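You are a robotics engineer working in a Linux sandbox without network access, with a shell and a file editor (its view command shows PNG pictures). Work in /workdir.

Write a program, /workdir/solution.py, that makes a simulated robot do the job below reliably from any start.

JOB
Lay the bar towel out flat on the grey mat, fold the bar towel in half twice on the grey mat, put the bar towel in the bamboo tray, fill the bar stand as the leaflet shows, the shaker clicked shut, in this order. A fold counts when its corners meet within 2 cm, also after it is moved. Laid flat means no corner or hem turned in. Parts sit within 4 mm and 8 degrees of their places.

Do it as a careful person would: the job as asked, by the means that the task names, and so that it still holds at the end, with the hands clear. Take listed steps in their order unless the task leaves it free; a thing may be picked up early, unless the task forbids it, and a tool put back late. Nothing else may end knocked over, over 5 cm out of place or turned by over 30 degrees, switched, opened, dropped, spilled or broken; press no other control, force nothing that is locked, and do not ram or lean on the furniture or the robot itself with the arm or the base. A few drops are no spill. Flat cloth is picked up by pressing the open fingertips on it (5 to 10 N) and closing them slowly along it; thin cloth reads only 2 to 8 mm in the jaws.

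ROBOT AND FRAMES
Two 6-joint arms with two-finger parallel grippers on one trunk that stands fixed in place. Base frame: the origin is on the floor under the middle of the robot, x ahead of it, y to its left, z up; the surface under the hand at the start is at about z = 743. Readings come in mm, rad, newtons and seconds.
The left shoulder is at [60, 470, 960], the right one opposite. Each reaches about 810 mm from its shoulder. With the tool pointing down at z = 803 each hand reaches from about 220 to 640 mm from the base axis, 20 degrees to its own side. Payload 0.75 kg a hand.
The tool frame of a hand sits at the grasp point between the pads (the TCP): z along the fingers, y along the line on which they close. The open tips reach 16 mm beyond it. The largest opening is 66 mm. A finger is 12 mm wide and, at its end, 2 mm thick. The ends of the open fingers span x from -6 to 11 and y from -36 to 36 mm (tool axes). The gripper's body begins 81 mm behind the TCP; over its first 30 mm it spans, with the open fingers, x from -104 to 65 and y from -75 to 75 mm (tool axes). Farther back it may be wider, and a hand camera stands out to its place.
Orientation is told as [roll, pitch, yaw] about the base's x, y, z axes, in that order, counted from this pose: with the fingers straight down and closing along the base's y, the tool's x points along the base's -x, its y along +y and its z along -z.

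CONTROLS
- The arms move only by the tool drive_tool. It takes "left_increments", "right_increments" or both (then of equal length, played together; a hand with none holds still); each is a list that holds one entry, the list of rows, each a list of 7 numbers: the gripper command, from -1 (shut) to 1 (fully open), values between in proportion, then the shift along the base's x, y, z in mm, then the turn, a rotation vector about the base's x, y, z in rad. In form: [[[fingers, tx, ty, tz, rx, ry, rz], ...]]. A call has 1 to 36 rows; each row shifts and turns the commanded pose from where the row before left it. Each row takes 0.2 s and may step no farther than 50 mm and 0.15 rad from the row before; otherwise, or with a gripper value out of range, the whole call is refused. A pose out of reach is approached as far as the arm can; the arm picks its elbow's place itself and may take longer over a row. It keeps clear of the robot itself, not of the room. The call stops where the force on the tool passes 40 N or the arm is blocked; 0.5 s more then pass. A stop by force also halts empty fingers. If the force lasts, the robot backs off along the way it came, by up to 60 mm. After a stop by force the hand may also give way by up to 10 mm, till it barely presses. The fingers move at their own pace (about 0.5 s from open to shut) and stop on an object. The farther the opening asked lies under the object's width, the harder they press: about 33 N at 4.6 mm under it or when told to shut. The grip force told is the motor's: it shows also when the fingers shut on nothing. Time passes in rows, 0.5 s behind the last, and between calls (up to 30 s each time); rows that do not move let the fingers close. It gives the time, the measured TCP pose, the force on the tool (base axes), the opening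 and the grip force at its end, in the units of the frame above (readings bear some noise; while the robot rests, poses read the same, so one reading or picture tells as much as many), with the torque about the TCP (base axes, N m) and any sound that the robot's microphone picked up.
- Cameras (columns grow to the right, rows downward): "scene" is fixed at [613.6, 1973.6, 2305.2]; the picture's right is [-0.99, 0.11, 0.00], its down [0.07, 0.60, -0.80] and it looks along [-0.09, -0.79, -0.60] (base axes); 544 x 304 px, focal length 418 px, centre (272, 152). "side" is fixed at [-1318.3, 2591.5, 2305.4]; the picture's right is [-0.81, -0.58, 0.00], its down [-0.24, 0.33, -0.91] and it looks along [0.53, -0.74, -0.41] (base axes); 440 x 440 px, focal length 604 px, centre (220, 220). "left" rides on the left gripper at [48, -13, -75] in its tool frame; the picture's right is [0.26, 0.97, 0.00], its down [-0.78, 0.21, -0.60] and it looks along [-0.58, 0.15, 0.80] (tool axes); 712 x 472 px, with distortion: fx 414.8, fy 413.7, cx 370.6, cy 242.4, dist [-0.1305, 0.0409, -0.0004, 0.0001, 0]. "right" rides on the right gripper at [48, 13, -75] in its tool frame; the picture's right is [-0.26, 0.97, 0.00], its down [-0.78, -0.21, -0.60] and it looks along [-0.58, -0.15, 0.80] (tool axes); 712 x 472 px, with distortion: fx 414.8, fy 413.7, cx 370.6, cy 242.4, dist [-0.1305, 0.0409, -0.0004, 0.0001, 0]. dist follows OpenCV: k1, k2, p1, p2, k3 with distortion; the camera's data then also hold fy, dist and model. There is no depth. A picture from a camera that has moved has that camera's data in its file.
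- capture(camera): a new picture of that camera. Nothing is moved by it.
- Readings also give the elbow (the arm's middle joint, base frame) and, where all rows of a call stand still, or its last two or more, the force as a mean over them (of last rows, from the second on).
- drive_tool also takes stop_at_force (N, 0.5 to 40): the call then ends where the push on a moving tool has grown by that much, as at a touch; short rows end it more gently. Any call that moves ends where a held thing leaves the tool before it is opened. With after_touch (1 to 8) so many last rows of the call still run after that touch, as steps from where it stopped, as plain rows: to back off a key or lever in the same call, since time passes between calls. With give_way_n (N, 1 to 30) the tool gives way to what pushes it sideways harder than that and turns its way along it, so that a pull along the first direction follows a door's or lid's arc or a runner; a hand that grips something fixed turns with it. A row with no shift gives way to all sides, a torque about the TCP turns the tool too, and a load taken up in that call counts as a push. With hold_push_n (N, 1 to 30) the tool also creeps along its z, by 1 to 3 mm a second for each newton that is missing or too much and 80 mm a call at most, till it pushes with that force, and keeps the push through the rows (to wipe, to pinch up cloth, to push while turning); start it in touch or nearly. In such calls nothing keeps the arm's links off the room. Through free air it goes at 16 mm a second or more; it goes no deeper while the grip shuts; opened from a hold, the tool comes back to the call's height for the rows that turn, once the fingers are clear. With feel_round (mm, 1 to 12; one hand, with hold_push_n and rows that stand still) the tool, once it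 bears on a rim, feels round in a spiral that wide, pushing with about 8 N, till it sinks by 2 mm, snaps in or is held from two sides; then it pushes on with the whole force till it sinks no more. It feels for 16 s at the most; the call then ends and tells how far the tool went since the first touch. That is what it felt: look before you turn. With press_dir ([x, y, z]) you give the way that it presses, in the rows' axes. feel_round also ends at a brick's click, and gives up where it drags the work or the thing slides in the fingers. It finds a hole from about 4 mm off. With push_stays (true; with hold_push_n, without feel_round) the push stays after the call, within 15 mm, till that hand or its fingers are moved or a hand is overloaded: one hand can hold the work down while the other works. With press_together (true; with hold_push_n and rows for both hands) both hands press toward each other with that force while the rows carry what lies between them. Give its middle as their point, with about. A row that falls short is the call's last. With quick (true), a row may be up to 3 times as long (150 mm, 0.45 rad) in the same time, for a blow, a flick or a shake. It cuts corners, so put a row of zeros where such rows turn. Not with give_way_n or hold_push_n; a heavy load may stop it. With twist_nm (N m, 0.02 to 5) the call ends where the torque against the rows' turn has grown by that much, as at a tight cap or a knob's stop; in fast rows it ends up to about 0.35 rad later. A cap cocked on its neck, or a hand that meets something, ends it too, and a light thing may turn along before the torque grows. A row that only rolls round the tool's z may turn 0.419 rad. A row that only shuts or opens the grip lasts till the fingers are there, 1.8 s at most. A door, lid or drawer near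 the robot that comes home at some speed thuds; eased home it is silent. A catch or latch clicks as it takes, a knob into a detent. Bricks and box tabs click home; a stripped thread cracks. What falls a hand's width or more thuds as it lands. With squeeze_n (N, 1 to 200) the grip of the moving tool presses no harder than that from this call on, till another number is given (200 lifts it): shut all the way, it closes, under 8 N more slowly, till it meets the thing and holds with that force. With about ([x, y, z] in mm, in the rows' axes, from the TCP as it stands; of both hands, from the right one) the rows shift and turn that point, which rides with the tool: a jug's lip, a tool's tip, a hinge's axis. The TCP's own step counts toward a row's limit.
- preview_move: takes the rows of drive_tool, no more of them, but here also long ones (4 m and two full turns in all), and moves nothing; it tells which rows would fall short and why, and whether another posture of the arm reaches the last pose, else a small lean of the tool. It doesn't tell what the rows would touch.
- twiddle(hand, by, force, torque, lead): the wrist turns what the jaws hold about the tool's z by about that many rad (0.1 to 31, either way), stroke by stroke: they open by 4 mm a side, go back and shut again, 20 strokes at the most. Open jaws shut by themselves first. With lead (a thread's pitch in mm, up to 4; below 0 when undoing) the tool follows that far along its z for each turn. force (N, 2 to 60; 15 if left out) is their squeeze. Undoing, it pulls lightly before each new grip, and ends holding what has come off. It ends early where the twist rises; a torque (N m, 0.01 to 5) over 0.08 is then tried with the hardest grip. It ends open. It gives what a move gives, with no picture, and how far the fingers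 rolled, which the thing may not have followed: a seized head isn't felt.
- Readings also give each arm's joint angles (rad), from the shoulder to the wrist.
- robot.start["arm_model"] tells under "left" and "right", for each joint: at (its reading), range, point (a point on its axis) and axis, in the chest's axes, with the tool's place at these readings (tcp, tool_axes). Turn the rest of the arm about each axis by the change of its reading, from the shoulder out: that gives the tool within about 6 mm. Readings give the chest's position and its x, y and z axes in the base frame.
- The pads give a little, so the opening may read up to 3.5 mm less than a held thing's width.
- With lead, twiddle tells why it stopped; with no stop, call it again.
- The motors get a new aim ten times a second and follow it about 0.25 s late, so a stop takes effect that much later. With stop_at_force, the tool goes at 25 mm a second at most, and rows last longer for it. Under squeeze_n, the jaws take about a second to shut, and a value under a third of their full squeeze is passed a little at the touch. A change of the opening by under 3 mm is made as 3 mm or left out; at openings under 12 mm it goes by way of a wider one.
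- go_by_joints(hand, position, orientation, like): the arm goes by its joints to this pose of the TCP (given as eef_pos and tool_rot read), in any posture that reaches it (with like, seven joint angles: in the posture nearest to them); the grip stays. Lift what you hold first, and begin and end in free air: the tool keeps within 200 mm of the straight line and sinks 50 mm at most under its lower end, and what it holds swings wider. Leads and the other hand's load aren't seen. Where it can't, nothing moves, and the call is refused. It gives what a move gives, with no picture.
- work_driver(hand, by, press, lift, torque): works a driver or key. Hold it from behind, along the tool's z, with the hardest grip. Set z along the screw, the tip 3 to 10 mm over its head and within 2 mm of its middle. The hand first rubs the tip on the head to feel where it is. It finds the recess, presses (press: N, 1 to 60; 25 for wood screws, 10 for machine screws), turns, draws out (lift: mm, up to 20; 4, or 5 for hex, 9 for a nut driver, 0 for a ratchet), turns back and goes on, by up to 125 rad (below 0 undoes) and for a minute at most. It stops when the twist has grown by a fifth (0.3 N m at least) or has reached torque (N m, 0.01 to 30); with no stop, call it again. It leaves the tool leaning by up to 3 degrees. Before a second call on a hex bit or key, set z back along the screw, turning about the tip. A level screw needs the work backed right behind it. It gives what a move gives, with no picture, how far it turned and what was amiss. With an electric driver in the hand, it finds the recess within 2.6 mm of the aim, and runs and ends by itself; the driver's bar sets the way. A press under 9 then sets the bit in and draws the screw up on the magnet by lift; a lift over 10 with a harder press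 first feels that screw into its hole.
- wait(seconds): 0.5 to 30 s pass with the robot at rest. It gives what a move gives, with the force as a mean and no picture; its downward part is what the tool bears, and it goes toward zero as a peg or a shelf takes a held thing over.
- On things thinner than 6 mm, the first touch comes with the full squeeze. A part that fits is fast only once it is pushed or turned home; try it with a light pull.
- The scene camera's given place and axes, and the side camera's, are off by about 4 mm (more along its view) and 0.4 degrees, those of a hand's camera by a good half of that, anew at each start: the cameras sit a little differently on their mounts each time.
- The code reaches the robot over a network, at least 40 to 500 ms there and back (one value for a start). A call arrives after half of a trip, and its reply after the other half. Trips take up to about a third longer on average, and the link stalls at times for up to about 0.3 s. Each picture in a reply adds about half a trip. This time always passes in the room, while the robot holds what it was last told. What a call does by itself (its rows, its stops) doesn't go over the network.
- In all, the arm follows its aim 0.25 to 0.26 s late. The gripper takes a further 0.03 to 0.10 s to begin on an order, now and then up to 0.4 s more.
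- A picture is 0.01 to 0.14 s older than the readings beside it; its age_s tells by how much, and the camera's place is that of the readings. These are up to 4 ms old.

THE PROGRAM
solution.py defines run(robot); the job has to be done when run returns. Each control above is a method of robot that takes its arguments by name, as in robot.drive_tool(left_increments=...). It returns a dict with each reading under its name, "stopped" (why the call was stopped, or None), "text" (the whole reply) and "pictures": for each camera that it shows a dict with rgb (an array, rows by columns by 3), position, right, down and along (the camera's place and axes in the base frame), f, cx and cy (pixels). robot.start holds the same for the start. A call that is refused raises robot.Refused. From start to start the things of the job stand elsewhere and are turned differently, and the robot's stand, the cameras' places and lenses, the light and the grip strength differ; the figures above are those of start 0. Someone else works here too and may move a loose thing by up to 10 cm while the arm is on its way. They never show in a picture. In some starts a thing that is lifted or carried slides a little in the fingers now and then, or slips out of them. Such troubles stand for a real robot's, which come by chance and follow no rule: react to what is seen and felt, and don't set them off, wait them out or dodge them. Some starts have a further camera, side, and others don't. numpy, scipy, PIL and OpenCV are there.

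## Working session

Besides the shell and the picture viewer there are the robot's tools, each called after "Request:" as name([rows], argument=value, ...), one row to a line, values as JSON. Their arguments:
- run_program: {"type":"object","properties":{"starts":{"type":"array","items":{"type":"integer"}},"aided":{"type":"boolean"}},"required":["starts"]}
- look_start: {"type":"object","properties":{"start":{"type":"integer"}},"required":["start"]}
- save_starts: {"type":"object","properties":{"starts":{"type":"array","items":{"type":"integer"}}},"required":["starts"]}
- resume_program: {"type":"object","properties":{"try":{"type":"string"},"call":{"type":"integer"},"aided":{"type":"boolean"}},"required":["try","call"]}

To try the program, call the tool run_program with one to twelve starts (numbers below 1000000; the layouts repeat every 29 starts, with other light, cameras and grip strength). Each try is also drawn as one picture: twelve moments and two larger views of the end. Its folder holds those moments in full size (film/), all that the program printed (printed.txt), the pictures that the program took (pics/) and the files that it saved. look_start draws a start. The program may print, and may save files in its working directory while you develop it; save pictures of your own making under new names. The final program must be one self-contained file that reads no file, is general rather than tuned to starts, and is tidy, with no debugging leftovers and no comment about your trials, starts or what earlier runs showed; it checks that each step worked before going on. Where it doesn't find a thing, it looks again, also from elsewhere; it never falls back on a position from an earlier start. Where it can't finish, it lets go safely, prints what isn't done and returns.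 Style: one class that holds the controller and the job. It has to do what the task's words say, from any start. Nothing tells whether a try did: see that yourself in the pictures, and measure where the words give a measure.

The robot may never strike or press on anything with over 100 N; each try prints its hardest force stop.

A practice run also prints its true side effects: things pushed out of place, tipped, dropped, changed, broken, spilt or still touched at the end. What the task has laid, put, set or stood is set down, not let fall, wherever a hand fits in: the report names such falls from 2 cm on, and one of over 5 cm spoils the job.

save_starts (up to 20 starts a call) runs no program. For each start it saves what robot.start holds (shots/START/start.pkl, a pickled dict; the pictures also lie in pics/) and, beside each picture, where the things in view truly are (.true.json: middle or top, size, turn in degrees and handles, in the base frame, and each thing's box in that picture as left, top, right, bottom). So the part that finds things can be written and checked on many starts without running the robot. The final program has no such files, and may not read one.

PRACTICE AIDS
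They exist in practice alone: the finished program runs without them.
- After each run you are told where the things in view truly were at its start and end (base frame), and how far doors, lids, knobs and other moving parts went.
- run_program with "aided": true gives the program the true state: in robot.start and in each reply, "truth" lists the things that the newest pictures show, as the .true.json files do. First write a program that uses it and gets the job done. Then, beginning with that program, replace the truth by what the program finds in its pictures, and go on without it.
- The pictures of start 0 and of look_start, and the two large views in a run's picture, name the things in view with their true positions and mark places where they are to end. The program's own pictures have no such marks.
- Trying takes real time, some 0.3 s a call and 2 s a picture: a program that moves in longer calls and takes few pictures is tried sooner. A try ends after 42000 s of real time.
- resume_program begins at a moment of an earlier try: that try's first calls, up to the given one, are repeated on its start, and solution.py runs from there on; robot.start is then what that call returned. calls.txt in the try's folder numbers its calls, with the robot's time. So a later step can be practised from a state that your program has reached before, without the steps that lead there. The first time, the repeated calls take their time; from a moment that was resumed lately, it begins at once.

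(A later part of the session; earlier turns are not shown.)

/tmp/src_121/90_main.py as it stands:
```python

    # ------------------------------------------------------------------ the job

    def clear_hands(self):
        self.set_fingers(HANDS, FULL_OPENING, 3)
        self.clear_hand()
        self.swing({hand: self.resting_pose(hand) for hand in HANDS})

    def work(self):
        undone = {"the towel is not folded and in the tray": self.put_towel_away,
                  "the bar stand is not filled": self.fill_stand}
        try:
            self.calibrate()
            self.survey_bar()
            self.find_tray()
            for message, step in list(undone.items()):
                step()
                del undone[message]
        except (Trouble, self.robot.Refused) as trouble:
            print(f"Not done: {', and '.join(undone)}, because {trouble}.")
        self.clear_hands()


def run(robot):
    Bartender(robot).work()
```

```bash
cd /workdir && cp /tmp/src_122/* src/ && cat src/00_head.py src/05_funcs.py src/10_arm.py
```

```text
"""Fold the bar towel into its tray, then fill the bar stand as the leaflet shows.

The arms are first calibrated on the grey mat with the hand cameras, which then find all the things of the job.
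The towel is opened corner by corner, laid out, folded lengthwise and across, and drawn into the tray.
The left hand sets the bar parts into the stand, while the right one watches from the side.

Lengths are in mm and angles in rad. A pose is a pair (position, rotation matrix) in the base frame.
A view is a picture with its camera's data; a chart is a picture redrawn on a level plane, as seen from above.
"""
from contextlib import suppress

import cv2
import numpy as np
from scipy import ndimage
from scipy.optimize import least_squares
from scipy.spatial.transform import Rotation

HANDS = ("left", "right")
SIDE = {"left": 1, "right": -1}
OTHER = {"left": "right", "right": "left"}
UP = np.array([0.0, 0.0, 1.0])
FINGERS_DOWN = np.diag([-1.0, 1.0, -1.0])

JOINTS = [0, 1, 3, 4, 5, 6]
# How far each joint trails its command: by friction, and for each N m of load by more friction and by yielding.
JOINT_PLAY = np.array([2.7, 7.0, 2.0, 2.6, 4.2, 2.4]) * 1e-3
LOAD_PLAY = 1.8e-3
JOINT_GIVE = np.array([8.0, 4.5, 5.5, 12.0, 12.0, 0.0]) * 1e-3
# Expected size of an arm's errors: joint zeros, bending per N m of its own weight, shift of its foot.
ARM_ERROR = np.r_[np.radians([1, 1, 1, 3, 3, 3]), np.radians([0.01, 0.1, 0.2, 0.3, 0.6, 0.3]), 6, 3, 2]
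# The front and the top of the beam that bears the arms.
BEAM_X, BEAM_Z = 170.0, 850.0

FULL_OPENING = 66.0
TIP = np.array([3.5, 0.0, 15.7])
PAD = np.array([3.0, 0.0, 8.0])
# Straight edges of a finger in the tool frame; y counts outward from the pad.
FINGER_EDGES = np.array([[[7.0, 0.0, 15.65], [0.0, 0.0, 15.69]],
                         [[-2.91, 0.32, 12.0], [-12.57, 2.97, -15.0]],
                         [[8.78, 3.97, 12.0], [13.31, 13.18, -10.0]]])

TABLE_Z = 740.0
MAT_Z = 743.0
MAT_HALF = np.array([170.0, 220.0])
CLOTH_Z = MAT_Z + 1
TRAY_Z = 746.0
TRAY_RIM_Z = 762.0
TRAY_HALF = np.array([101.5, 126.5])
CHART_ORIGIN = np.array([160.0, -720.0, 0.0])
CHART_SIZE = (720, 1400)

TOWEL_HALF = np.array([137.0, 187.0])
# How far the outermost stripes lie from the two long hems.
STRIPE_MARGINS = (15.3, 23.3)
STRIPE_PITCH = 58.85
SPREAD_TRIES = 16
TOWEL_TRIES = 4
PINCH_FORCE = 5.5
# The score of a corner that lies flat, and the least opening that fingers with cloth between them read.
FLAT_CORNER = 0.55
CLOTH_GAP = 0.25
# The width of cloth that a pinch gathers.
PLEAT = 52.0
# The strip is the towel folded once; the back is the closed side of a fold.
STRIP_LEAN = 0.25
STRIP_MIDDLE = 68.0
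HEM_GRIP = {"bite": 26.0, "thickness": 2.0}
BACK_GRIP = {"bite": 22.0, "thickness": 14.0, "nudge": 12.0}
BACK_ROLL = -0.3
EDGE_ROLL = 0.35

# Outlines of the round bar parts: pairs of height and radius, from the foot up.
PROFILES = {name: np.array(profile, float) for name, profile in {
    "tin": [(0, 24.5), (75, 27.6), (100, 27.7)],
    "dome": [(0, 26.5), (7.9, 26.5), (8, 28.8), (18, 28.8), (26, 26), (32, 20), (36, 12.6), (48.5, 12)],
    "cap": [(0, 16.8), (20, 16.8), (23, 14.8)],
    "jigger": [(0, 17.5), (35, 9), (39, 9), (74, 17.2)],
    "bottle": [(0, 14), (3, 15.4), (55, 15.5), (67, 7.5), (72.9, 7.5), (73, 9.3), (90, 9.3)],
    "muddler": [(0, 12.5), (30, 13), (72, 8), (84, 8), (107, 11), (114, 11), (123, 8.6), (125, 5)]}.items()}
# The stand's holes: distance along it from its middle, and radius.
HOLES = {"tin": (-74.7, 27.1), "jigger": (-8.2, 19.6), "bottle": (43.9, 17.2), "muddler": (89.3, 14.6)}
STAND_HALF = np.array([110.0, 40.0])
STAND_Z = 770.0
OVER_BAR_Z = 940.0
BAR_TRIES = 12
GOOD_FIT = 0.5
TOUCH_FORCE = 6.0
LABEL_DEGREES = 125
# For each part, in the leaflet's order: the height at which it is gripped, and how deep it sinks into its seat.
GRIPS = {"tin": (94, 22), "dome": (46.5, 8), "cap": (16, 13.5),
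         "jigger": (69, 22), "bottle": (81, 22), "muddler": (111, 22)}
SITS_ON = {"dome": "tin", "cap": "dome"}


class Trouble(Exception):
    """A step of the job cannot be carried out."""


def norm(v):
    return np.linalg.norm(v, axis=-1)


def unit(v):
    v = np.asarray(v, float)
    return v / np.maximum(np.linalg.norm(v, axis=-1, keepdims=True), 1e-12)


def turn(vector):
    return Rotation.from_rotvec(vector).as_matrix()


def turn_vector(matrix):
    return Rotation.from_matrix(matrix).as_rotvec()


def wrap(angle):
    return (angle + np.pi) % (2 * np.pi) - np.pi


def bearing(v):
    return np.arctan2(v[1], v[0])


def compass(angle):
    return np.stack([np.cos(angle), np.sin(angle), np.zeros_like(angle)], axis=-1)


def at_height(point, z):
    return np.array([point[0], point[1], z], float)


def attitude(heading, lean=0.0, spin=0.0):
    """Tool rotation with the fingers swung by lean from straight down toward heading, then spun about them."""
    return turn(heading * UP) @ turn([0.0, -lean, 0.0]) @ FINGERS_DOWN @ turn(-spin * UP)


def increments(poses):
    """Rows of shift and turn that lead through poses."""
    return np.array([np.r_[b[0] - a[0], turn_vector(b[1] @ a[1].T)] for a, b in zip(poses, poses[1:])])


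def pressing(force):
    """The options of a move during which the tool presses down."""
    return {"hold_push_n": force, "press_dir": [0, 0, -1]}


def sample(image, pixels):
    """Interpolated values of a one-channel image at (column, row) places of any shape."""
    return ndimage.map_coordinates(image, [pixels[..., 1], pixels[..., 0]], order=1, mode="nearest")


def soften(residuals, scale):
    """Residuals under a Cauchy loss, so that outliers weigh little in a least-squares fit."""
    return np.sign(residuals) * scale * np.sqrt(np.log1p((residuals / scale) ** 2))


def correlation(a, b):
    return unit((a - a.mean()).ravel()) @ unit((b - b.mean()).ravel())


def lens_rays(view, pixels):
    """Rays through pixels, in the camera's axes."""
    pixels = np.asarray(pixels, float).reshape(-1, 1, 2)
    if not len(pixels):
        return np.zeros((0, 3))
    matrix = np.array([[view["f"], 0, view["cx"]], [0, view["fy"], view["cy"]], [0, 0, 1]])
    flat = cv2.undistortPointsIter(pixels, matrix, np.asarray(view["dist"]), None, None, (3, 20, 1e-6))
    return np.c_[flat.reshape(-1, 2), np.ones(len(pixels))]


def rays(view, pixels):
    return unit(lens_rays(view, pixels) @ view["axes"].T)


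def on_level(view, pixels, z):
    """Where the rays through pixels meet the level plane at height z."""
    ray = rays(view, pixels)
    return view["eye"] + ray * ((z - view["eye"][2]) / np.minimum(ray[:, 2], -1e-3))[:, None]


def project(view, points):
    """Pixels of points; those behind the camera or far beside its view land well outside the picture."""
    local = (np.asarray(points, float) - view["eye"]) @ view["axes"]
    flat = np.clip(local[..., :2] / np.maximum(local[..., 2:], 1e-3), -3, 3)
    x, y = flat[..., 0], flat[..., 1]
    k1, k2, p1, p2, k3 = view["dist"]
    r2 = x * x + y * y
    radial = 1 + r2 * (k1 + r2 * (k2 + r2 * k3))
    u = x * radial + 2 * p1 * x * y + p2 * (r2 + 2 * x * x)
    v = y * radial + p1 * (r2 + 2 * y * y) + 2 * p2 * x * y
    return np.stack([view["f"] * u + view["cx"], view["fy"] * v + view["cy"]], axis=-1)


def in_picture(view, pixels, margin=4):
    size = np.array(view["rgb"].shape[1::-1])
    return ((pixels >= margin) & (pixels < size - margin)).all(axis=-1)


def meet(origins, directions):
    """The point nearest to several rays, and its largest distance from them."""
    across = np.eye(3) - np.einsum("ni,nj->nij", directions, directions)
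    point = np.linalg.lstsq(across.sum(0), np.einsum("nij,nj->i", across, origins), rcond=None)[0]
    return point, norm(np.einsum("nij,nj->ni", across, point - np.asarray(origins))).max()


def disc(radius):
    return cv2.getStructuringElement(cv2.MORPH_ELLIPSE, (2 * radius + 1, 2 * radius + 1))


def grow(mask, radius):
    """Dilate a mask, or erode it for a negative radius."""
    change = cv2.dilate if radius > 0 else cv2.erode
    return change(mask.astype(np.uint8), disc(abs(radius))) > 0


def magenta(rgb):
    """How far a colour lies from green: high for the towel, near zero for greys, low for wood, lowest for gold."""
    image = np.log(cv2.GaussianBlur(rgb.astype(np.float32), (0, 0), 0.8) + 15)
    return image[..., 0] + image[..., 2] - 2 * image[..., 1]


def chart(view, image, z):
    """A picture redrawn on the level plane at height z, indexed by x and y in mm from CHART_ORIGIN."""
    x, y = np.mgrid[:CHART_SIZE[0] // 4, :CHART_SIZE[1] // 4] * 4 + 1.5
    pixels = project(view, np.dstack([x, y, np.full(x.shape, z)]) + CHART_ORIGIN).astype(np.float32)
    return cv2.remap(image.astype(np.float32), cv2.resize(pixels, CHART_SIZE[::-1]), None, cv2.INTER_LINEAR)


def on_chart(image, points):
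    return sample(image.astype(np.float32, copy=False), (np.asarray(points) - CHART_ORIGIN)[..., 1::-1])


def chart_points(cells, z):
    return np.c_[cells, np.full(len(cells), z)] + CHART_ORIGIN


def largest_patch(mask):
    labels, count = ndimage.label(mask)
    return labels == 1 + np.bincount(labels.ravel())[1:].argmax() if count else mask


def fit_line(points):
    """Middle and direction (from the first point toward the last) of a line through points, and their scatter."""
    middle = points.mean(0)
    _, spread, axes = np.linalg.svd(points - middle, full_matrices=False)
    return middle, axes[0] * np.sign(axes[0] @ (points[-1] - points[0]) + 1e-9), spread[1] / np.sqrt(len(points))


def outline(mask, z):
    """Points 1 mm apart, anticlockwise around a patch of the chart."""
    contour = max(cv2.findContours(mask.astype(np.uint8), cv2.RETR_EXTERNAL, cv2.CHAIN_APPROX_NONE)[0], key=len)
    cells = ndimage.gaussian_filter1d(contour[:, 0, ::-1].astype(float), 1.5, axis=0, mode="wrap")
    length = np.r_[0, np.cumsum(norm(np.diff(cells, axis=0)))]
    return chart_points(np.column_stack([np.interp(np.arange(length[-1]), length, column) for column in cells.T]), z)


def rectangle(points):
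    """Middle, axes (nearest to the base's) and size of a patch that is about rectangular."""
    angle = np.radians(cv2.minAreaRect(points[:, :2].astype(np.float32))[2])
    axes = turn(wrap(4 * angle) / 4 * UP)
    low, high = np.percentile(points @ axes, [2, 98], axis=0)
    return axes @ (low + high) / 2, axes, (high - low)[:2] / 0.96


def depth_in(profile, points):
    """How far points lie inside a round part, given in the part's own axes; negative outside."""
    heights, radii = profile.T
    inward = np.interp(points[..., 2], heights, radii) - norm(points[..., :2])
    level = np.minimum(points[..., 2] - heights[0], heights[-1] - points[..., 2])
    return np.where(np.maximum(inward, level) < 0, -np.hypot(inward, level), np.minimum(inward, level))


def hidden_by(profile, eye, points, behind=False):
    """Whether a round part lies on the lines of sight before points, or also behind them; all in the part's axes."""
    way = unit(points - eye)
    size = profile[-1, 0] / 2 + 20
    lengths = (way @ (profile[-1, 0] / 2 * UP - eye))[:, None] + np.linspace(-size, size, 50)
    inside = depth_in(profile, eye + lengths[..., None] * way[:, None]) > 0.3
    return (inside & (behind | (lengths < norm(points - eye)[:, None]))).any(1)


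def ring(height, radius):
    """Points about 4 mm apart on a level circle, and its tangents there."""
    angles = np.linspace(0, 2 * np.pi, int(1.6 * radius), endpoint=False)
    return radius * compass(angles) + height * UP, compass(angles + np.pi / 2)


def silhouette(profile, eye):
    """Points and tangents of a round part's outline and top rim as seen from an eye, in the part's axes."""
    pieces = [ring(*vertex) for vertex in profile[::-1]]
    for (z0, r0), (z1, r1) in zip(profile, profile[1:]):
        cosine = (r0 + (r1 - r0) / (z1 - z0) * (eye[2] - z0)) / norm(eye[:2])
        for way in (1, -1) if abs(cosine) < 1 else ():
            out = compass(bearing(eye) + way * np.arccos(cosine))
            line = np.linspace(r0 * out + z0 * UP, r1 * out + z1 * UP, int((z1 - z0) / 5) + 2)
            pieces.append((line, np.tile(unit(line[1] - line[0]), (len(line), 1))))
    points, tangents = map(np.concatenate, zip(*pieces))
    keep = ~hidden_by(profile, eye, points, True) | (points[:, 2] == min(profile[-1, 0], eye[2]))
    return points[keep], tangents[keep]


def hand_shape(opening):
    """Points on the fingers and on the front faces of the gripper's body and cameras, in the tool frame."""
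    points = []
    for z in np.linspace(-81, 16, 15):
        low, high, thick = (np.interp(z, [-55, -12, 16], ends) for ends in ([-30, -12, -2], [30, 14, 9], [22, 13, 3]))
        points += [(x, side * (opening / 2 + y), z) for x in np.linspace(low, high, 5) for y in (1.6 - z / 10, thick)
                   for side in (1, -1)]
    for low, high, half, z in ((-28, 28, 75, -81), (35, 68, 35, -72), (-110, -40, 25, -100)):
        points += [(x, y, z) for x in np.linspace(low, high, 6) for y in np.linspace(-half, half, half // 6 + 1)]
    return np.array(points)


def placed(pose, points):
    return pose[0] + points @ pose[1].T


def raised(pose, height):
    return pose[0] + height * UP, pose[1]


def lowest_tip(lean):
    """The point in the tool frame with which leaning fingers touch a level surface."""
    return TIP + [np.clip(25 * lean, -5, 5), 0, 0]


def slanted(tip, roll, spin=0.0, lean=0.0, yaw=0.0, opening=0.0):
    """A pose with the fingers swung to the left by roll and ahead by lean, and the lower fingertip at a point.

    Without spin the fingers close along y, with a quarter turn along x.
    """
    rotation = turn(yaw * UP) @ turn([roll, 0, 0]) @ attitude(0.0, lean, -spin)
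    return tip - rotation @ (TIP - [0, opening / 2, 0]), rotation


def slow_closing(opening):
    return np.r_[[opening] * 6, np.arange(opening - 7, 5, -7), 0, 0]


def edge_pose(point, inward, rotation, thickness, opening):
    """A pose with the inner fingertip at a point on cloth of some thickness, and the outer one down on the mat."""
    roll = min(thickness / max(opening, 14), EDGE_ROLL)
    rolled = turn(roll * np.cross(inward, UP)) @ rotation
    tip = at_height(point, MAT_Z) + max(opening, 10) / 2 * (roll * UP - inward)
    return tip - rolled @ lowest_tip(-rotation[2, 0]), rolled


def grip_pose(name, foot, heading, lean):
    rotation = attitude(heading, lean)
    return foot + GRIPS[name][0] * UP - rotation @ PAD, rotation


def grip_width(name):
    return 2 * np.interp(GRIPS[name][0] + 3, *PROFILES[name].T)


class Bartender:
    """Controls the two arms and does the job."""

    def __init__(self, robot):
        self.robot = robot
        self.now = robot.start
        self.arm = {hand: self.read_arm(robot.start, hand) for hand in HANDS}
        self.error = {hand: np.zeros(len(ARM_ERROR)) for hand in HANDS}
        self.slack = {hand: np.zeros(6) for hand in HANDS}
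        self.opening = {hand: FULL_OPENING for hand in HANDS}
        self.mount = {hand: self.read_mount(robot.start, hand) for hand in HANDS}
        self.finger_shadow = {}
        self.mat = None
        self.mat_yaw = 0.0
        self.dice = np.random.default_rng(0)
        self.inset = {}
        self.margins = {}
        self.last_grip = None
        self.folded = False
        self.parts = {}
        self.tray = None
        self.stand = None
        self.seated = []
        self.held = None
        self.clicks = 0
        #INIT

    # ------------------------------------------------------------------ kinematics

    @staticmethod
    def read_arm(start, hand):
        model = start["arm_model"][hand]
        chest = np.array(start["chest position"])
        return {"at": np.array(model["at"])[JOINTS], "range": np.array(model["range"])[JOINTS],
                "points": np.array(model["point"])[JOINTS] + chest, "axes": unit(np.array(model["axis"])[JOINTS]),
                "tcp": np.array(model["tcp"]) + chest,
                "tool": Rotation.from_matrix(np.array(model["tool_axes"]).T).as_matrix()}

    @staticmethod
    def read_pose(reply, hand):
        rotation = Rotation.from_euler("xyz", reply[hand + "_tool_rot"]).as_matrix() @ FINGERS_DOWN
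        return np.array(reply[hand + "_eef_pos"], float), rotation

    def read_mount(self, start, hand):
        """The given pose of a hand's camera, in the tool frame."""
        picture = start["pictures"][hand]
        position, rotation = self.read_pose(start, hand)
        axes = Rotation.from_matrix(np.c_[picture["right"], picture["down"], picture["along"]]).as_matrix()
        return rotation.T @ (picture["position"] - position), rotation.T @ axes

    def chain(self, hand, joints):
        """The arm as its motors tell it: TCP, tool rotation, and a point and the axis of each joint."""
        arm = self.arm[hand]
        steps = turn(arm["axes"] * (joints - arm["at"])[:, None])
        rotation, shift = np.eye(3), np.zeros(3)
        points, axes = np.empty((6, 3)), np.empty((6, 3))
        for i, step in enumerate(steps):
            points[i] = rotation @ arm["points"][i] + shift
            axes[i] = rotation @ arm["axes"][i]
            rotation = rotation @ step
            shift = points[i] - rotation @ arm["points"][i]
        return rotation @ arm["tcp"] + shift, rotation @ arm["tool"], points, axes

    def weight_torque(self, hand, joints):
        """The torque (N m) that the arm's own weight puts on each joint."""
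        _, rotation, points, axes = self.chain(hand, joints)
        centres = np.array([points[1:3].mean(0), points[[2, 4]].mean(0), points[4] + rotation @ [10, 0, 80]])
        borne = np.array([0.8, 0.7, 0.8]) * (np.arange(6)[:, None] <= [1, 2, 5])
        lever = borne @ centres - borne.sum(1)[:, None] * points
        return 9.81e-3 * (lever[:, 0] * axes[:, 1] - lever[:, 1] * axes[:, 0])

    def invert(self, hand, pose, joints):
        """Refine joint angles at which the chain nearly takes a pose."""
        for _ in range(2):
            position, rotation, points, axes = self.chain(hand, joints)
            miss = np.r_[(pose[0] - position) / 300, turn_vector(pose[1] @ rotation.T)]
            jacobian = np.c_[np.cross(axes, position - points) / 300, axes]
            joints = joints + np.linalg.solve(jacobian @ jacobian.T + 2e-3 * np.eye(6), jacobian @ miss)
        return joints

    def joints(self, hand):
        return self.invert(hand, self.read_pose(self.now, hand), np.array(self.now[hand + "_joint angles"])[JOINTS])

    def true_pose(self, hand, joints, error=None, torque=None):
        """Where the tool is at some joint readings, once the arm's errors are counted in."""
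        error = self.error[hand] if error is None else error
        torque = self.weight_torque(hand, joints) if torque is None else torque
        position, rotation, _, _ = self.chain(hand, joints + error[:6] + error[6:12] * torque)
        return position + error[12:], rotation

    def pose(self, hand):
        return self.true_pose(hand, self.joints(hand))

    def tip(self, hand):
        position, rotation = self.pose(hand)
        return position + rotation @ TIP

    def shoulder(self, hand):
        return self.arm[hand]["points"][1]

    def outward(self, hand, point):
        """Heading from a hand's shoulder to a point."""
        return bearing(np.asarray(point)[:2] - self.shoulder(hand)[:2])

    def posture(self, hand, pose, near=None):
        """Closed-form joint angles with the elbow up, and the forearm rolled least or nearest to given angles."""
        arm = self.arm[hand]
        shoulder, elbow, wrist = arm["points"][[1, 2, 4]]
        upper, lower = norm(elbow - shoulder), norm(wrist - elbow)

        def arm_angles(span):
            length = norm(span)
            lift = np.arccos((upper ** 2 + length ** 2 - lower ** 2) / (2 * upper * length))
            bend = np.arccos((length ** 2 - upper ** 2 - lower ** 2) / (2 * upper * lower))
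            return np.array([arm["axes"][0, 2] * bearing(span), np.arccos(span[2] / length) - lift, bend])

        span = pose[0] - norm(arm["tcp"] - wrist) * pose[1][:, 2] - shoulder
        if not 130 < norm(span) < upper + lower - (7 if near is None else 2):
            return None
        joints = np.r_[arm["at"][:3] + arm_angles(span) - arm_angles(wrist - shoulder), 0, 0, 0]
        _, rotation, _, axes = self.chain(hand, joints)
        frame = np.c_[axes[3], axes[4], np.cross(axes[3], axes[4])]
        m = frame.T @ pose[1] @ rotation.T @ frame
        roll, pitch, spin = np.arctan2(m[1, 0], -m[2, 0]), np.arccos(min(m[0, 0], 1)), np.arctan2(m[0, 1], m[0, 2])
        if abs(wrap(roll - (0 if near is None else near[3]))) > np.pi / 2:
            roll, pitch, spin = wrap(roll + np.pi), -pitch, wrap(spin + np.pi)
        joints[3:] = roll, pitch, spin * np.sign(axes[3] @ axes[5])
        return joints

    def reach(self, hand, pose, near=None):
        """Joint readings at which the hand truly takes a pose, or None if it cannot with ease."""
        error = self.error[hand]
        joints = self.posture(hand, (pose[0] - error[12:], pose[1]), near)
        low, high = (self.arm[hand]["range"] + [0.1, -0.1]).T
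        if joints is None or (joints < low).any() or (joints > high).any():
            return None
        exact = self.invert(hand, (pose[0] - error[12:], pose[1]), joints)
        return exact - error[:6] - error[6:12] * self.weight_torque(hand, exact)

    def in_reach(self, hand, pose, rises):
        """Whether a hand can take a pose at several heights, without a flip of its wrist between them."""
        postures = [self.reach(hand, raised(pose, rise)) for rise in rises]
        return all(joints is not None for joints in postures) and np.ptp(postures, axis=0).max() < 1

    def aloft(self, hand, point, rotation=None, spare=8.0):
        """A pose at a point in the air, tipped outward no more than it takes to get there with some reach to spare."""
        point = np.asarray(point, float)
        outward = self.outward(hand, point)
        for tilt in np.arange(0.0, 1.3, 0.05):
            tipped = turn(tilt * compass(outward - np.pi / 2)) @ (attitude(outward) if rotation is None else rotation)
            if self.reach(hand, (point + spare * unit(point - self.shoulder(hand)), tipped)) is not None:
                break
        return point, tipped

    # ------------------------------------------------------------------ motion

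    def gap(self, hand):
        return self.now[hand + "_finger_gap"]

    def force(self, hand):
        return np.array(self.now.get(hand + "_mean force", self.now[hand + "_contact_force"]))

    def drive(self, steps, openings=None, **options):
        """Send rows of (shift, turn) for one or both hands. Tells why they were stopped, if they were."""
        rows, before = {}, {hand: self.joints(hand) for hand in steps}
        for hand, step in steps.items():
            wanted = np.broadcast_to((openings or {}).get(hand, self.opening[hand]), len(step))
            rows[hand] = np.c_[np.clip(wanted / FULL_OPENING * 2 - 1, -1, 1), step]
            self.opening[hand] = float(wanted[-1])
        for first in range(0, max(map(len, rows.values())), 36):
            batch = {hand + "_increments": [row[first:first + 36].tolist()] for hand, row in rows.items()}
            self.now = self.robot.drive_tool(**batch, **options)
            self.clicks += any(sound in str(self.now.get("heard")) for sound in ("snap", "click"))
            if self.now["stopped"]:
                break
        for hand, joints in before.items():
            moved = self.joints(hand) - joints
            self.slack[hand] = np.where(np.abs(moved) > 0.008, np.sign(moved), self.slack[hand])
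        return self.now["stopped"]

    def aim_of(self, hand, joints, slack):
        """The commanded pose that holds the joints there, against their friction and the arm's weight."""
        torque = self.weight_torque(hand, joints)
        return self.chain(hand, joints + slack * (JOINT_PLAY + LOAD_PLAY * np.abs(torque)) - JOINT_GIVE * torque)[:2]

    def follow(self, tracks, openings=None, **options):
        """Lead the joints through equally long lists of angles, taking up their play on the way."""
        steps, slack = {}, dict(self.slack)
        for hand, track in tracks.items():
            last = self.joints(hand)
            aims = [self.aim_of(hand, last, slack[hand])]
            for joints in track:
                slack[hand] = np.clip(slack[hand] + (joints - last) * 4 / JOINT_PLAY, -1, 1)
                aims.append(self.aim_of(hand, joints, slack[hand]))
                last = joints
            steps[hand] = increments(aims)
        sizes = [np.maximum(norm(step[:, :3]) / 49, norm(step[:, 3:]) / 0.147) for step in steps.values()]
        pieces = np.max(sizes, axis=0).astype(int) + 1
        stopped = self.drive({hand: np.repeat(step / pieces[:, None], pieces, axis=0) for hand, step in steps.items()},
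                             {hand: np.repeat(row, pieces) for hand, row in (openings or {}).items()}, **options)
        self.slack = slack
        return stopped

    def glide(self, paths, step=35.0, **options):
        """Move hands in straight lines through equally long lists of poses, by about step each row."""
        last = {hand: self.pose(hand) for hand in paths}
        tracks = {hand: [self.joints(hand)] for hand in paths}
        for poses in zip(*paths.values()):
            legs = {hand: (pose[0] - last[hand][0], turn_vector(pose[1] @ last[hand][1].T))
                    for hand, pose in zip(paths, poses)}
            count = 1 + int(max(max(norm(shift) / step, norm(spin) / max(0.13, step / 330))
                                for shift, spin in legs.values()))
            for hand, (shift, spin) in legs.items():
                for part in np.arange(1, count + 1) / count:
                    pose = last[hand][0] + part * shift, turn(part * spin) @ last[hand][1]
                    joints = self.reach(hand, pose, tracks[hand][-1])
                    if joints is None and part < 1:
                        nearer = pose[0] + 12 * unit(self.shoulder(hand) - pose[0])
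                        joints = self.reach(hand, (nearer, pose[1]), tracks[hand][-1])
                    if joints is None:
                        raise Trouble(f"the {hand} hand cannot reach {np.round(pose[0])}")
                    tracks[hand].append(joints)
            last = dict(zip(paths, poses))
        return self.follow({hand: track[1:] for hand, track in tracks.items()}, **options)

    def swing(self, goals):
        """Move hands through free air by evenly turning their joints, and again if a straight wrist held them up."""
        ends = {hand: self.reach(hand, pose) for hand, pose in goals.items()}
        for hand, end in ends.items():
            if end is None:
                raise Trouble(f"the {hand} hand cannot reach {np.round(goals[hand][0])}")
        for _ in range(3):
            rows = max(max(np.abs(end - self.joints(hand)).max() / 0.14, norm(goals[hand][0] - self.pose(hand)[0]) / 40)
                       for hand, end in ends.items())
            tracks = {hand: np.linspace(self.joints(hand), end, int(rows) + 2)[1:] for hand, end in ends.items()}
            if self.follow(tracks) or "out of reach" not in self.now["text"]:
                return

    def set_fingers(self, hands, opening, rows):
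        """Bring the fingers evenly to an opening, over so many rows."""
        for _ in range(2):
            ramps = {hand: np.linspace(self.gap(hand), opening, rows + 1)[1:] for hand in hands}
            if not self.drive({hand: np.zeros((rows, 6)) for hand in hands}, ramps):
                return
```

```bash
cd /workdir && cat src/30_cloth_vision.py src/90_main.py
```

```text
    # ------------------------------------------------------------------ seeing the towel

    def look_at(self, hand, target, heading, distance=450.0):
        """A picture of a place, as steeply from above as the arm allows, between its open fingers."""
        for lean in np.arange(-0.1, 0.95, 0.1):
            pose = self.viewing_pose(hand, target, attitude(heading, lean), distance)
            if self.reach(hand, pose) is not None:
                break
        self.opening[hand] = FULL_OPENING
        self.swing({hand: pose})
        return self.look(hand)

    def see_towel(self, view):
        """Add to a view what it shows of the towel on the table: its patch of the chart and its outline's corners."""
        seen = view["seen"] = chart(view, ~self.finger_shadow[view["hand"]], CLOTH_Z) > 0.99
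        view["tint"] = np.minimum(chart(view, magenta(view["rgb"]), CLOTH_Z), 0.5)
        least = np.interp(chart(view, view["rgb"][..., 1], CLOTH_Z), [140, 210], [0.33, 0.2])
        purple = grow(grow((view["tint"] > least) & seen, -1), 1)
        towel = view["towel"] = ndimage.binary_fill_holes(largest_patch(grow(grow(purple, 9), -9)))
        view.update(middle=None, corners=[])
        if towel.sum() > 1500:
            view["middle"] = chart_points(np.argwhere(towel), CLOTH_Z).mean(0)
            view["outline"] = outline(towel, CLOTH_Z)
            view["free"] = on_chart(grow(seen, -4), view["outline"]) > 0.5
            view["corners"] = list(self.outline_corners(view))
        return view

    @staticmethod
    def outline_corners(view):
        """The towel's own corners, lying flat, score high: square, straight, with a stripe along one side."""
        points = view["outline"]
        ahead, behind = np.roll(points, -22, 0) - points, np.roll(points, 22, 0) - points
        angles = (bearing(behind.T) - bearing(ahead.T)) % (2 * np.pi)
        sharpest = (angles < 2.4) & (angles == ndimage.minimum_filter1d(angles, 31, mode="wrap"))
        for i in np.flatnonzero(sharpest & ndimage.minimum_filter1d(view["free"], 41, mode="wrap")):
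            lines = [fit_line(points[(i + way * np.arange(5, 35)) % len(points)]) for way in (1, -1)]
            middles, sides, scatter = map(np.array, zip(*lines))
            point = meet(middles, sides)[0]
            point = point if norm(point - points[i]) < 6 else points[i]
            steps = np.arange(4.0, 38.0)[:, None]
            patch = on_chart(view["tint"], point + steps[:, None] * sides[0] + steps * sides[1])
            likeness, long, margin = max(
                (correlation(turned, -np.exp(-((steps.T - margin - off) / 4.5) ** 2) + 0 * steps), long, margin)
                for long, turned in enumerate((patch, patch.T)) for margin in STRIPE_MARGINS for off in (-1, 0, 1))
            yield {"point": point, "inward": turn(angles[i] / 2 * UP) @ unit(ahead[i]), "long": sides[long],
                   "short": sides[1 - long], "margin": margin,
                   "like": likeness, "cos": sides[0] @ sides[1], "scatter": scatter,  #DBG
                   "score": likeness - abs(sides[0] @ sides[1]) / 2 - scatter.max() / 6}

    @staticmethod
    def open_length(view, corner):
        """How far from a corner, along its hems, the stripes show that the towel lies flat and uncovered."""
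        for length in range(40, 100, 5):
            depth = np.arange(5.0, length - 5)
            points = corner["point"] + np.outer(depth, corner["short"]) + np.outer(length - depth, corner["long"])
            off = (depth - corner["margin"] + 25 + np.arange(-3, 4)[:, None] * length / 80) % STRIPE_PITCH - 25
            if max(correlation(on_chart(view["tint"], points), -np.exp(-(row / 4.5) ** 2)) for row in off) < 0.6:
                break
        return length

    @staticmethod
    def stripe_direction(view, around, radius):
        """The way that the towel's stripes mostly run near a point."""
        cells = np.argwhere(grow(view["towel"], -5))
        cells = tuple(cells[norm(chart_points(cells, around[2]) - around) < radius].T)
        slope = [ndimage.gaussian_filter(view["tint"], 2, order)[cells] for order in ((1, 0), (0, 1))]
        return compass(np.angle(((slope[0] + 1j * slope[1]) ** 2).sum()) / 2 + np.pi / 2)

    def find_towel(self):
        """A view that has the towel in its middle, wherever on the table it lies."""
        for x, y, heading in ((-30, -120, 1.3), (160, -360, 0.1), (0, 100, 1.3), (-40, -400, -0.3), (220, -100, 0.7),
                              (200, -560, -0.3)):
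            view = self.see_towel(self.look_at("right", self.mat + [x, y, 0], heading))
            if view["middle"] is not None:
                beside = view["middle"][1] < self.mat[1] - 270
                heading = self.outward("right", view["middle"]) if beside else 1.3
                view = self.see_towel(self.look_at("right", view["middle"], heading))
            if view["middle"] is not None:
                return view
        raise Trouble("the towel is not to be seen")

    def measure_towel(self, views):
        """How the towel lies, seen from opposite sides: its rectangle, and how far each corner falls short."""
        one, other = views
        covered = (one["towel"] | ~one["seen"]) & (other["towel"] | ~other["seen"]) & (one["towel"] | other["towel"])
        if covered.sum() < 3000:
            return None
        points = chart_points(np.argwhere(covered), CLOTH_Z)
        middle, axes, size = rectangle(points)
        blunt = size.sum() / 2 - ((points - middle) @ axes @ [[1, 1, -1, -1], [1, -1, 1, -1], [0, 0, 0, 0]]).max(0)
        self.say('RECT', size.round(), blunt.max().round()); self.tw()  #DBG
        return {"points": points, "middle": middle, "axes": axes, "size": size, "blunt": blunt, "views": views,
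                "corner": middle + axes[:, :2] @ size / 2}

    @staticmethod
    def stripe_end(view, towel):
        """How far inside a folded towel's far side and left end the outer stripe of its top layer breaks off."""
        across, along, _ = ((towel["points"] - towel["corner"]) @ towel["axes"]).T
        patch = np.dstack(np.mgrid[-50:20, -92:23]) + [0, along[across > -50].max()]
        points = towel["corner"] + patch @ towel["axes"].T[:2]
        tint, inside = on_chart(view["tint"], points), grow(on_chart(view["towel"], points) > 0.5, -2)
        white = ndimage.gaussian_filter1d(np.clip(1 - tint / np.percentile(tint, 80), 0, 1) * inside, 2, 0)
        track = [white[:, 3].argmax()] * 6
        for column in white.T[6:]:
            low = max(track[-5] - 2, 0)
            if column[low:low + 5].max() < 0.6 * white[track[0], 3]:
                break
            track.append(low + column[low:low + 5].argmax())
        return 50 - track[-5], 92 - len(track)

    def check_fold(self, towel, size, within, margin):
        """Pass on a folded towel whose outline and top layer leave no room for corners that lie apart."""
        if towel is None or (np.abs(towel["size"] - size) > within).any() or towel["blunt"].max() > 20:
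            raise Trouble("the corners of the folded towel do not meet")
        shortfall = np.mean([self.stripe_end(view, towel) for view in towel["views"]], axis=0) - [margin, 0]
        self.say('short', shortfall.round().astype(int).tolist())  #DBG
        if norm(np.maximum(shortfall, 0)) > 14.5:
            raise Trouble("the top layer of the folded towel falls short")
        return towel

    def check_folds(self, towel):
        return self.check_fold(towel, TOWEL_HALF - [2, 3], 12, self.margins[-1])

    def inspect_corner(self, hand, place):
        """Look closely at the corner of the towel's outline that lies near a place."""
        corners = self.see_towel(self.look_at(hand, place - [0, SIDE[hand] * 10, 0], -SIDE[hand] * 1.2, 260))["corners"]
        return max((corner for corner in corners if norm(corner["point"] - place) < 70),
                   key=lambda corner: 30 * corner["score"] - norm(corner["point"] - place),
                   default={"point": place, "score": -1.0, "margin": 0.0})

    def inspect_hems(self, towel):
        """The corners of the laid towel's near (-1) and far (1) hem, by hand."""
        points = towel["points"]
        return {way: {hand: self.inspect_corner(hand, points[(points @ towel["axes"] @ [way, SIDE[hand], 0]).argmax()])
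                      for hand in HANDS} for way in (-1, 1)}

    @staticmethod
    def stripe_margins(hems):
        """How far the outer stripes lie from the near (-1) and the far (1) hem."""
        vote = sum(way * max(corner["score"], 0) * (corner["margin"] - np.mean(STRIPE_MARGINS))
                   for way, hem in hems.items() for corner in hem.values())
        return dict(zip((-1, 1) if vote > 0 else (1, -1), STRIPE_MARGINS))

    def lies_flat(self, towel, hems, within):
        """Whether the hems and all four corners lie where those of the whole towel belong, square on the mat."""
        points = np.array([corner["point"] for hem in hems.values() for corner in hem.values()])
        offsets = np.abs((points - points.mean(0)) @ towel["axes"])[:, :2] - TOWEL_HALF
        flaws = np.r_[offsets.ravel(), (towel["size"] - 2 * TOWEL_HALF) * [1.5, 1], 0.6 * towel["blunt"]]
        self.say('flat?', [round(100 * c['score']) for h in hems.values() for c in h.values()], np.abs(offsets).max().round())  #DBG
        return np.abs(flaws).max() < within and (np.abs(points - self.mat)[:, :2] < MAT_HALF + 10).all()

    def find_edge(self, hand, corner, along, inward, inset):
        """Look closely for the point on a straight side of the towel at some distance from a corner."""
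        view = self.see_towel(self.look_at(hand, corner + inset / 2 * along, -SIDE[hand] * 1.25, 280))
        if view["middle"] is not None:
            points = on_level(view, project(view, view["outline"][view["free"]]), CLOTH_Z + 1) - corner
            run, depth = (points[norm(points) < 150] @ np.c_[along, inward]).T
            end = run[depth < 70].min(initial=np.inf)
            side = depth[(np.abs(run - end - max(inset, 24)) < 12) & (depth < 70)]
            if len(side) > 5:
                return corner + (end + inset) * along + np.median(side) * inward
        raise Trouble("the towel's edge is not where it should be")

    def survey_mat(self):
        """Look at the mat from both sides. Tells how the towel lies."""
        goals = {}
        for hand in HANDS:
            for back in range(0, 160, 8):
                position = self.mat + [-75, SIDE[hand] * (320 + back), 370 - back / 3]
                goals[hand] = position, attitude(-SIDE[hand] * np.pi / 2)
                if self.reach(hand, goals[hand]) is not None:
                    break
        self.opening = dict.fromkeys(HANDS, FULL_OPENING)
        self.swing(goals)
        return self.measure_towel([self.see_towel(self.look(hand)) for hand in HANDS])

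    def survey_strip(self, begin, length):
        """Look at the strip's left part, which begins near a point. Tells the pose of its far left corner."""
        middle = at_height(begin + [0, length / 2, 0], CLOTH_Z)
        view = self.see_towel(self.look_at("left", middle, -1.45, 220 + 0.6 * length))
        view["towel"][:, :int(begin[1] - CHART_ORIGIN[1])] = False
        self.swing({"left": self.resting_pose("left")})
        strip = self.measure_towel([view, view])
        self.check_fold(strip, [TOWEL_HALF[0] - 2, length], [12, 45], self.margins[1])
        return strip["corner"], strip["axes"]

    def see_tray(self, view):
        """The best match in a view for the tray's rim, a thin bright line on wood: its strength, middle and yaw."""
        light = cv2.GaussianBlur(np.log(chart(view, view["rgb"][..., 1], TRAY_RIM_Z) + 15), (0, 0), 1.2)
        wood = (view["rgb"][..., 0] > 1.2 * view["rgb"][..., 2]) & ~self.finger_shadow[view["hand"]]
        layers = np.dstack([light, chart(view, wood, TRAY_RIM_Z)])[::2, ::2]
        half = np.round((TRAY_HALF + 3) / 2).astype(int)
        matches = []
        for degrees in np.arange(-90, 90, 1.5):
            warp = cv2.getRotationMatrix2D((175, 125), -degrees, 1) + [[0, 0, 25], [0, 0, 75]]
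            light, wood = np.moveaxis(cv2.warpAffine(layers, warp, (400, 400)), 2, 0)
            sides = []
            for axis in (0, 1):
                ridge = light - np.maximum(np.roll(light, 3, axis), np.roll(light, -3, axis))
                line = ndimage.uniform_filter1d(np.clip(ridge / 0.1, 0, 1) * wood, 2 * half[1 - axis] - 12, 1 - axis)
                sides += [np.roll(line, way * half[axis], axis) for way in (1, -1)]
            match = np.sort(sides, axis=0)[:3].mean(0)
            row, column = np.unravel_index(match.argmax(), match.shape)
            cell = 2 * cv2.invertAffineTransform(warp) @ [column, row, 1]
            matches.append((match.max(), chart_points(cell[None, ::-1], TRAY_Z)[0], np.radians(degrees)))
        return max(matches, key=lambda match: match[0])

    def find_tray(self):
        """Note the pose of the tray's floor, with y along its long sides."""
        for x, y, heading in ((-60, -400, -0.5), (-60, -400, 0.6), (60, -420, 0.0), (-40, -520, -0.3), (0, -280, 0.6)):
            view = self.look_at("right", self.mat + [x, y, 0], heading, 480)
            strength, middle, yaw = self.see_tray(view)
            self.say('tray', strength, middle, yaw)  #DBG
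            if strength > 0.3:
                self.tray = middle, turn(yaw * UP)
                return
        raise Trouble("the bamboo tray is not to be seen")

    def survey_tray(self):
        """Look into the tray from both sides. Tells how the towel lies."""
        return self.measure_towel([self.see_towel(self.look_at("right", self.tray[0], heading, 330))
                                   for heading in (-1.5, 1.5)])

    # ------------------------------------------------------------------ the job

    def clear_hands(self):
        """Open both hands and bring them to rest, well above everything."""
        self.set_fingers(HANDS, FULL_OPENING, 3)
        with suppress(Trouble):
            self.clear_hand()
            self.swing({hand: self.resting_pose(hand) for hand in HANDS})

    def work(self):
        """Do the steps in their order. If one cannot be finished, stop there and tell what is left."""
        undone = {"the towel is not folded and in the tray": self.put_towel_away,
                  "the bar stand is not filled": self.fill_stand}
        try:
            self.calibrate()
            self.survey_bar()
            self.find_tray()
            for message, step in list(undone.items()):
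                step()
                del undone[message]
        except (Trouble, self.robot.Refused) as trouble:
            print(f"Not done: {', and '.join(undone)}, because {trouble}.")
        self.clear_hands()


def run(robot):
    Bartender(robot).work()
```

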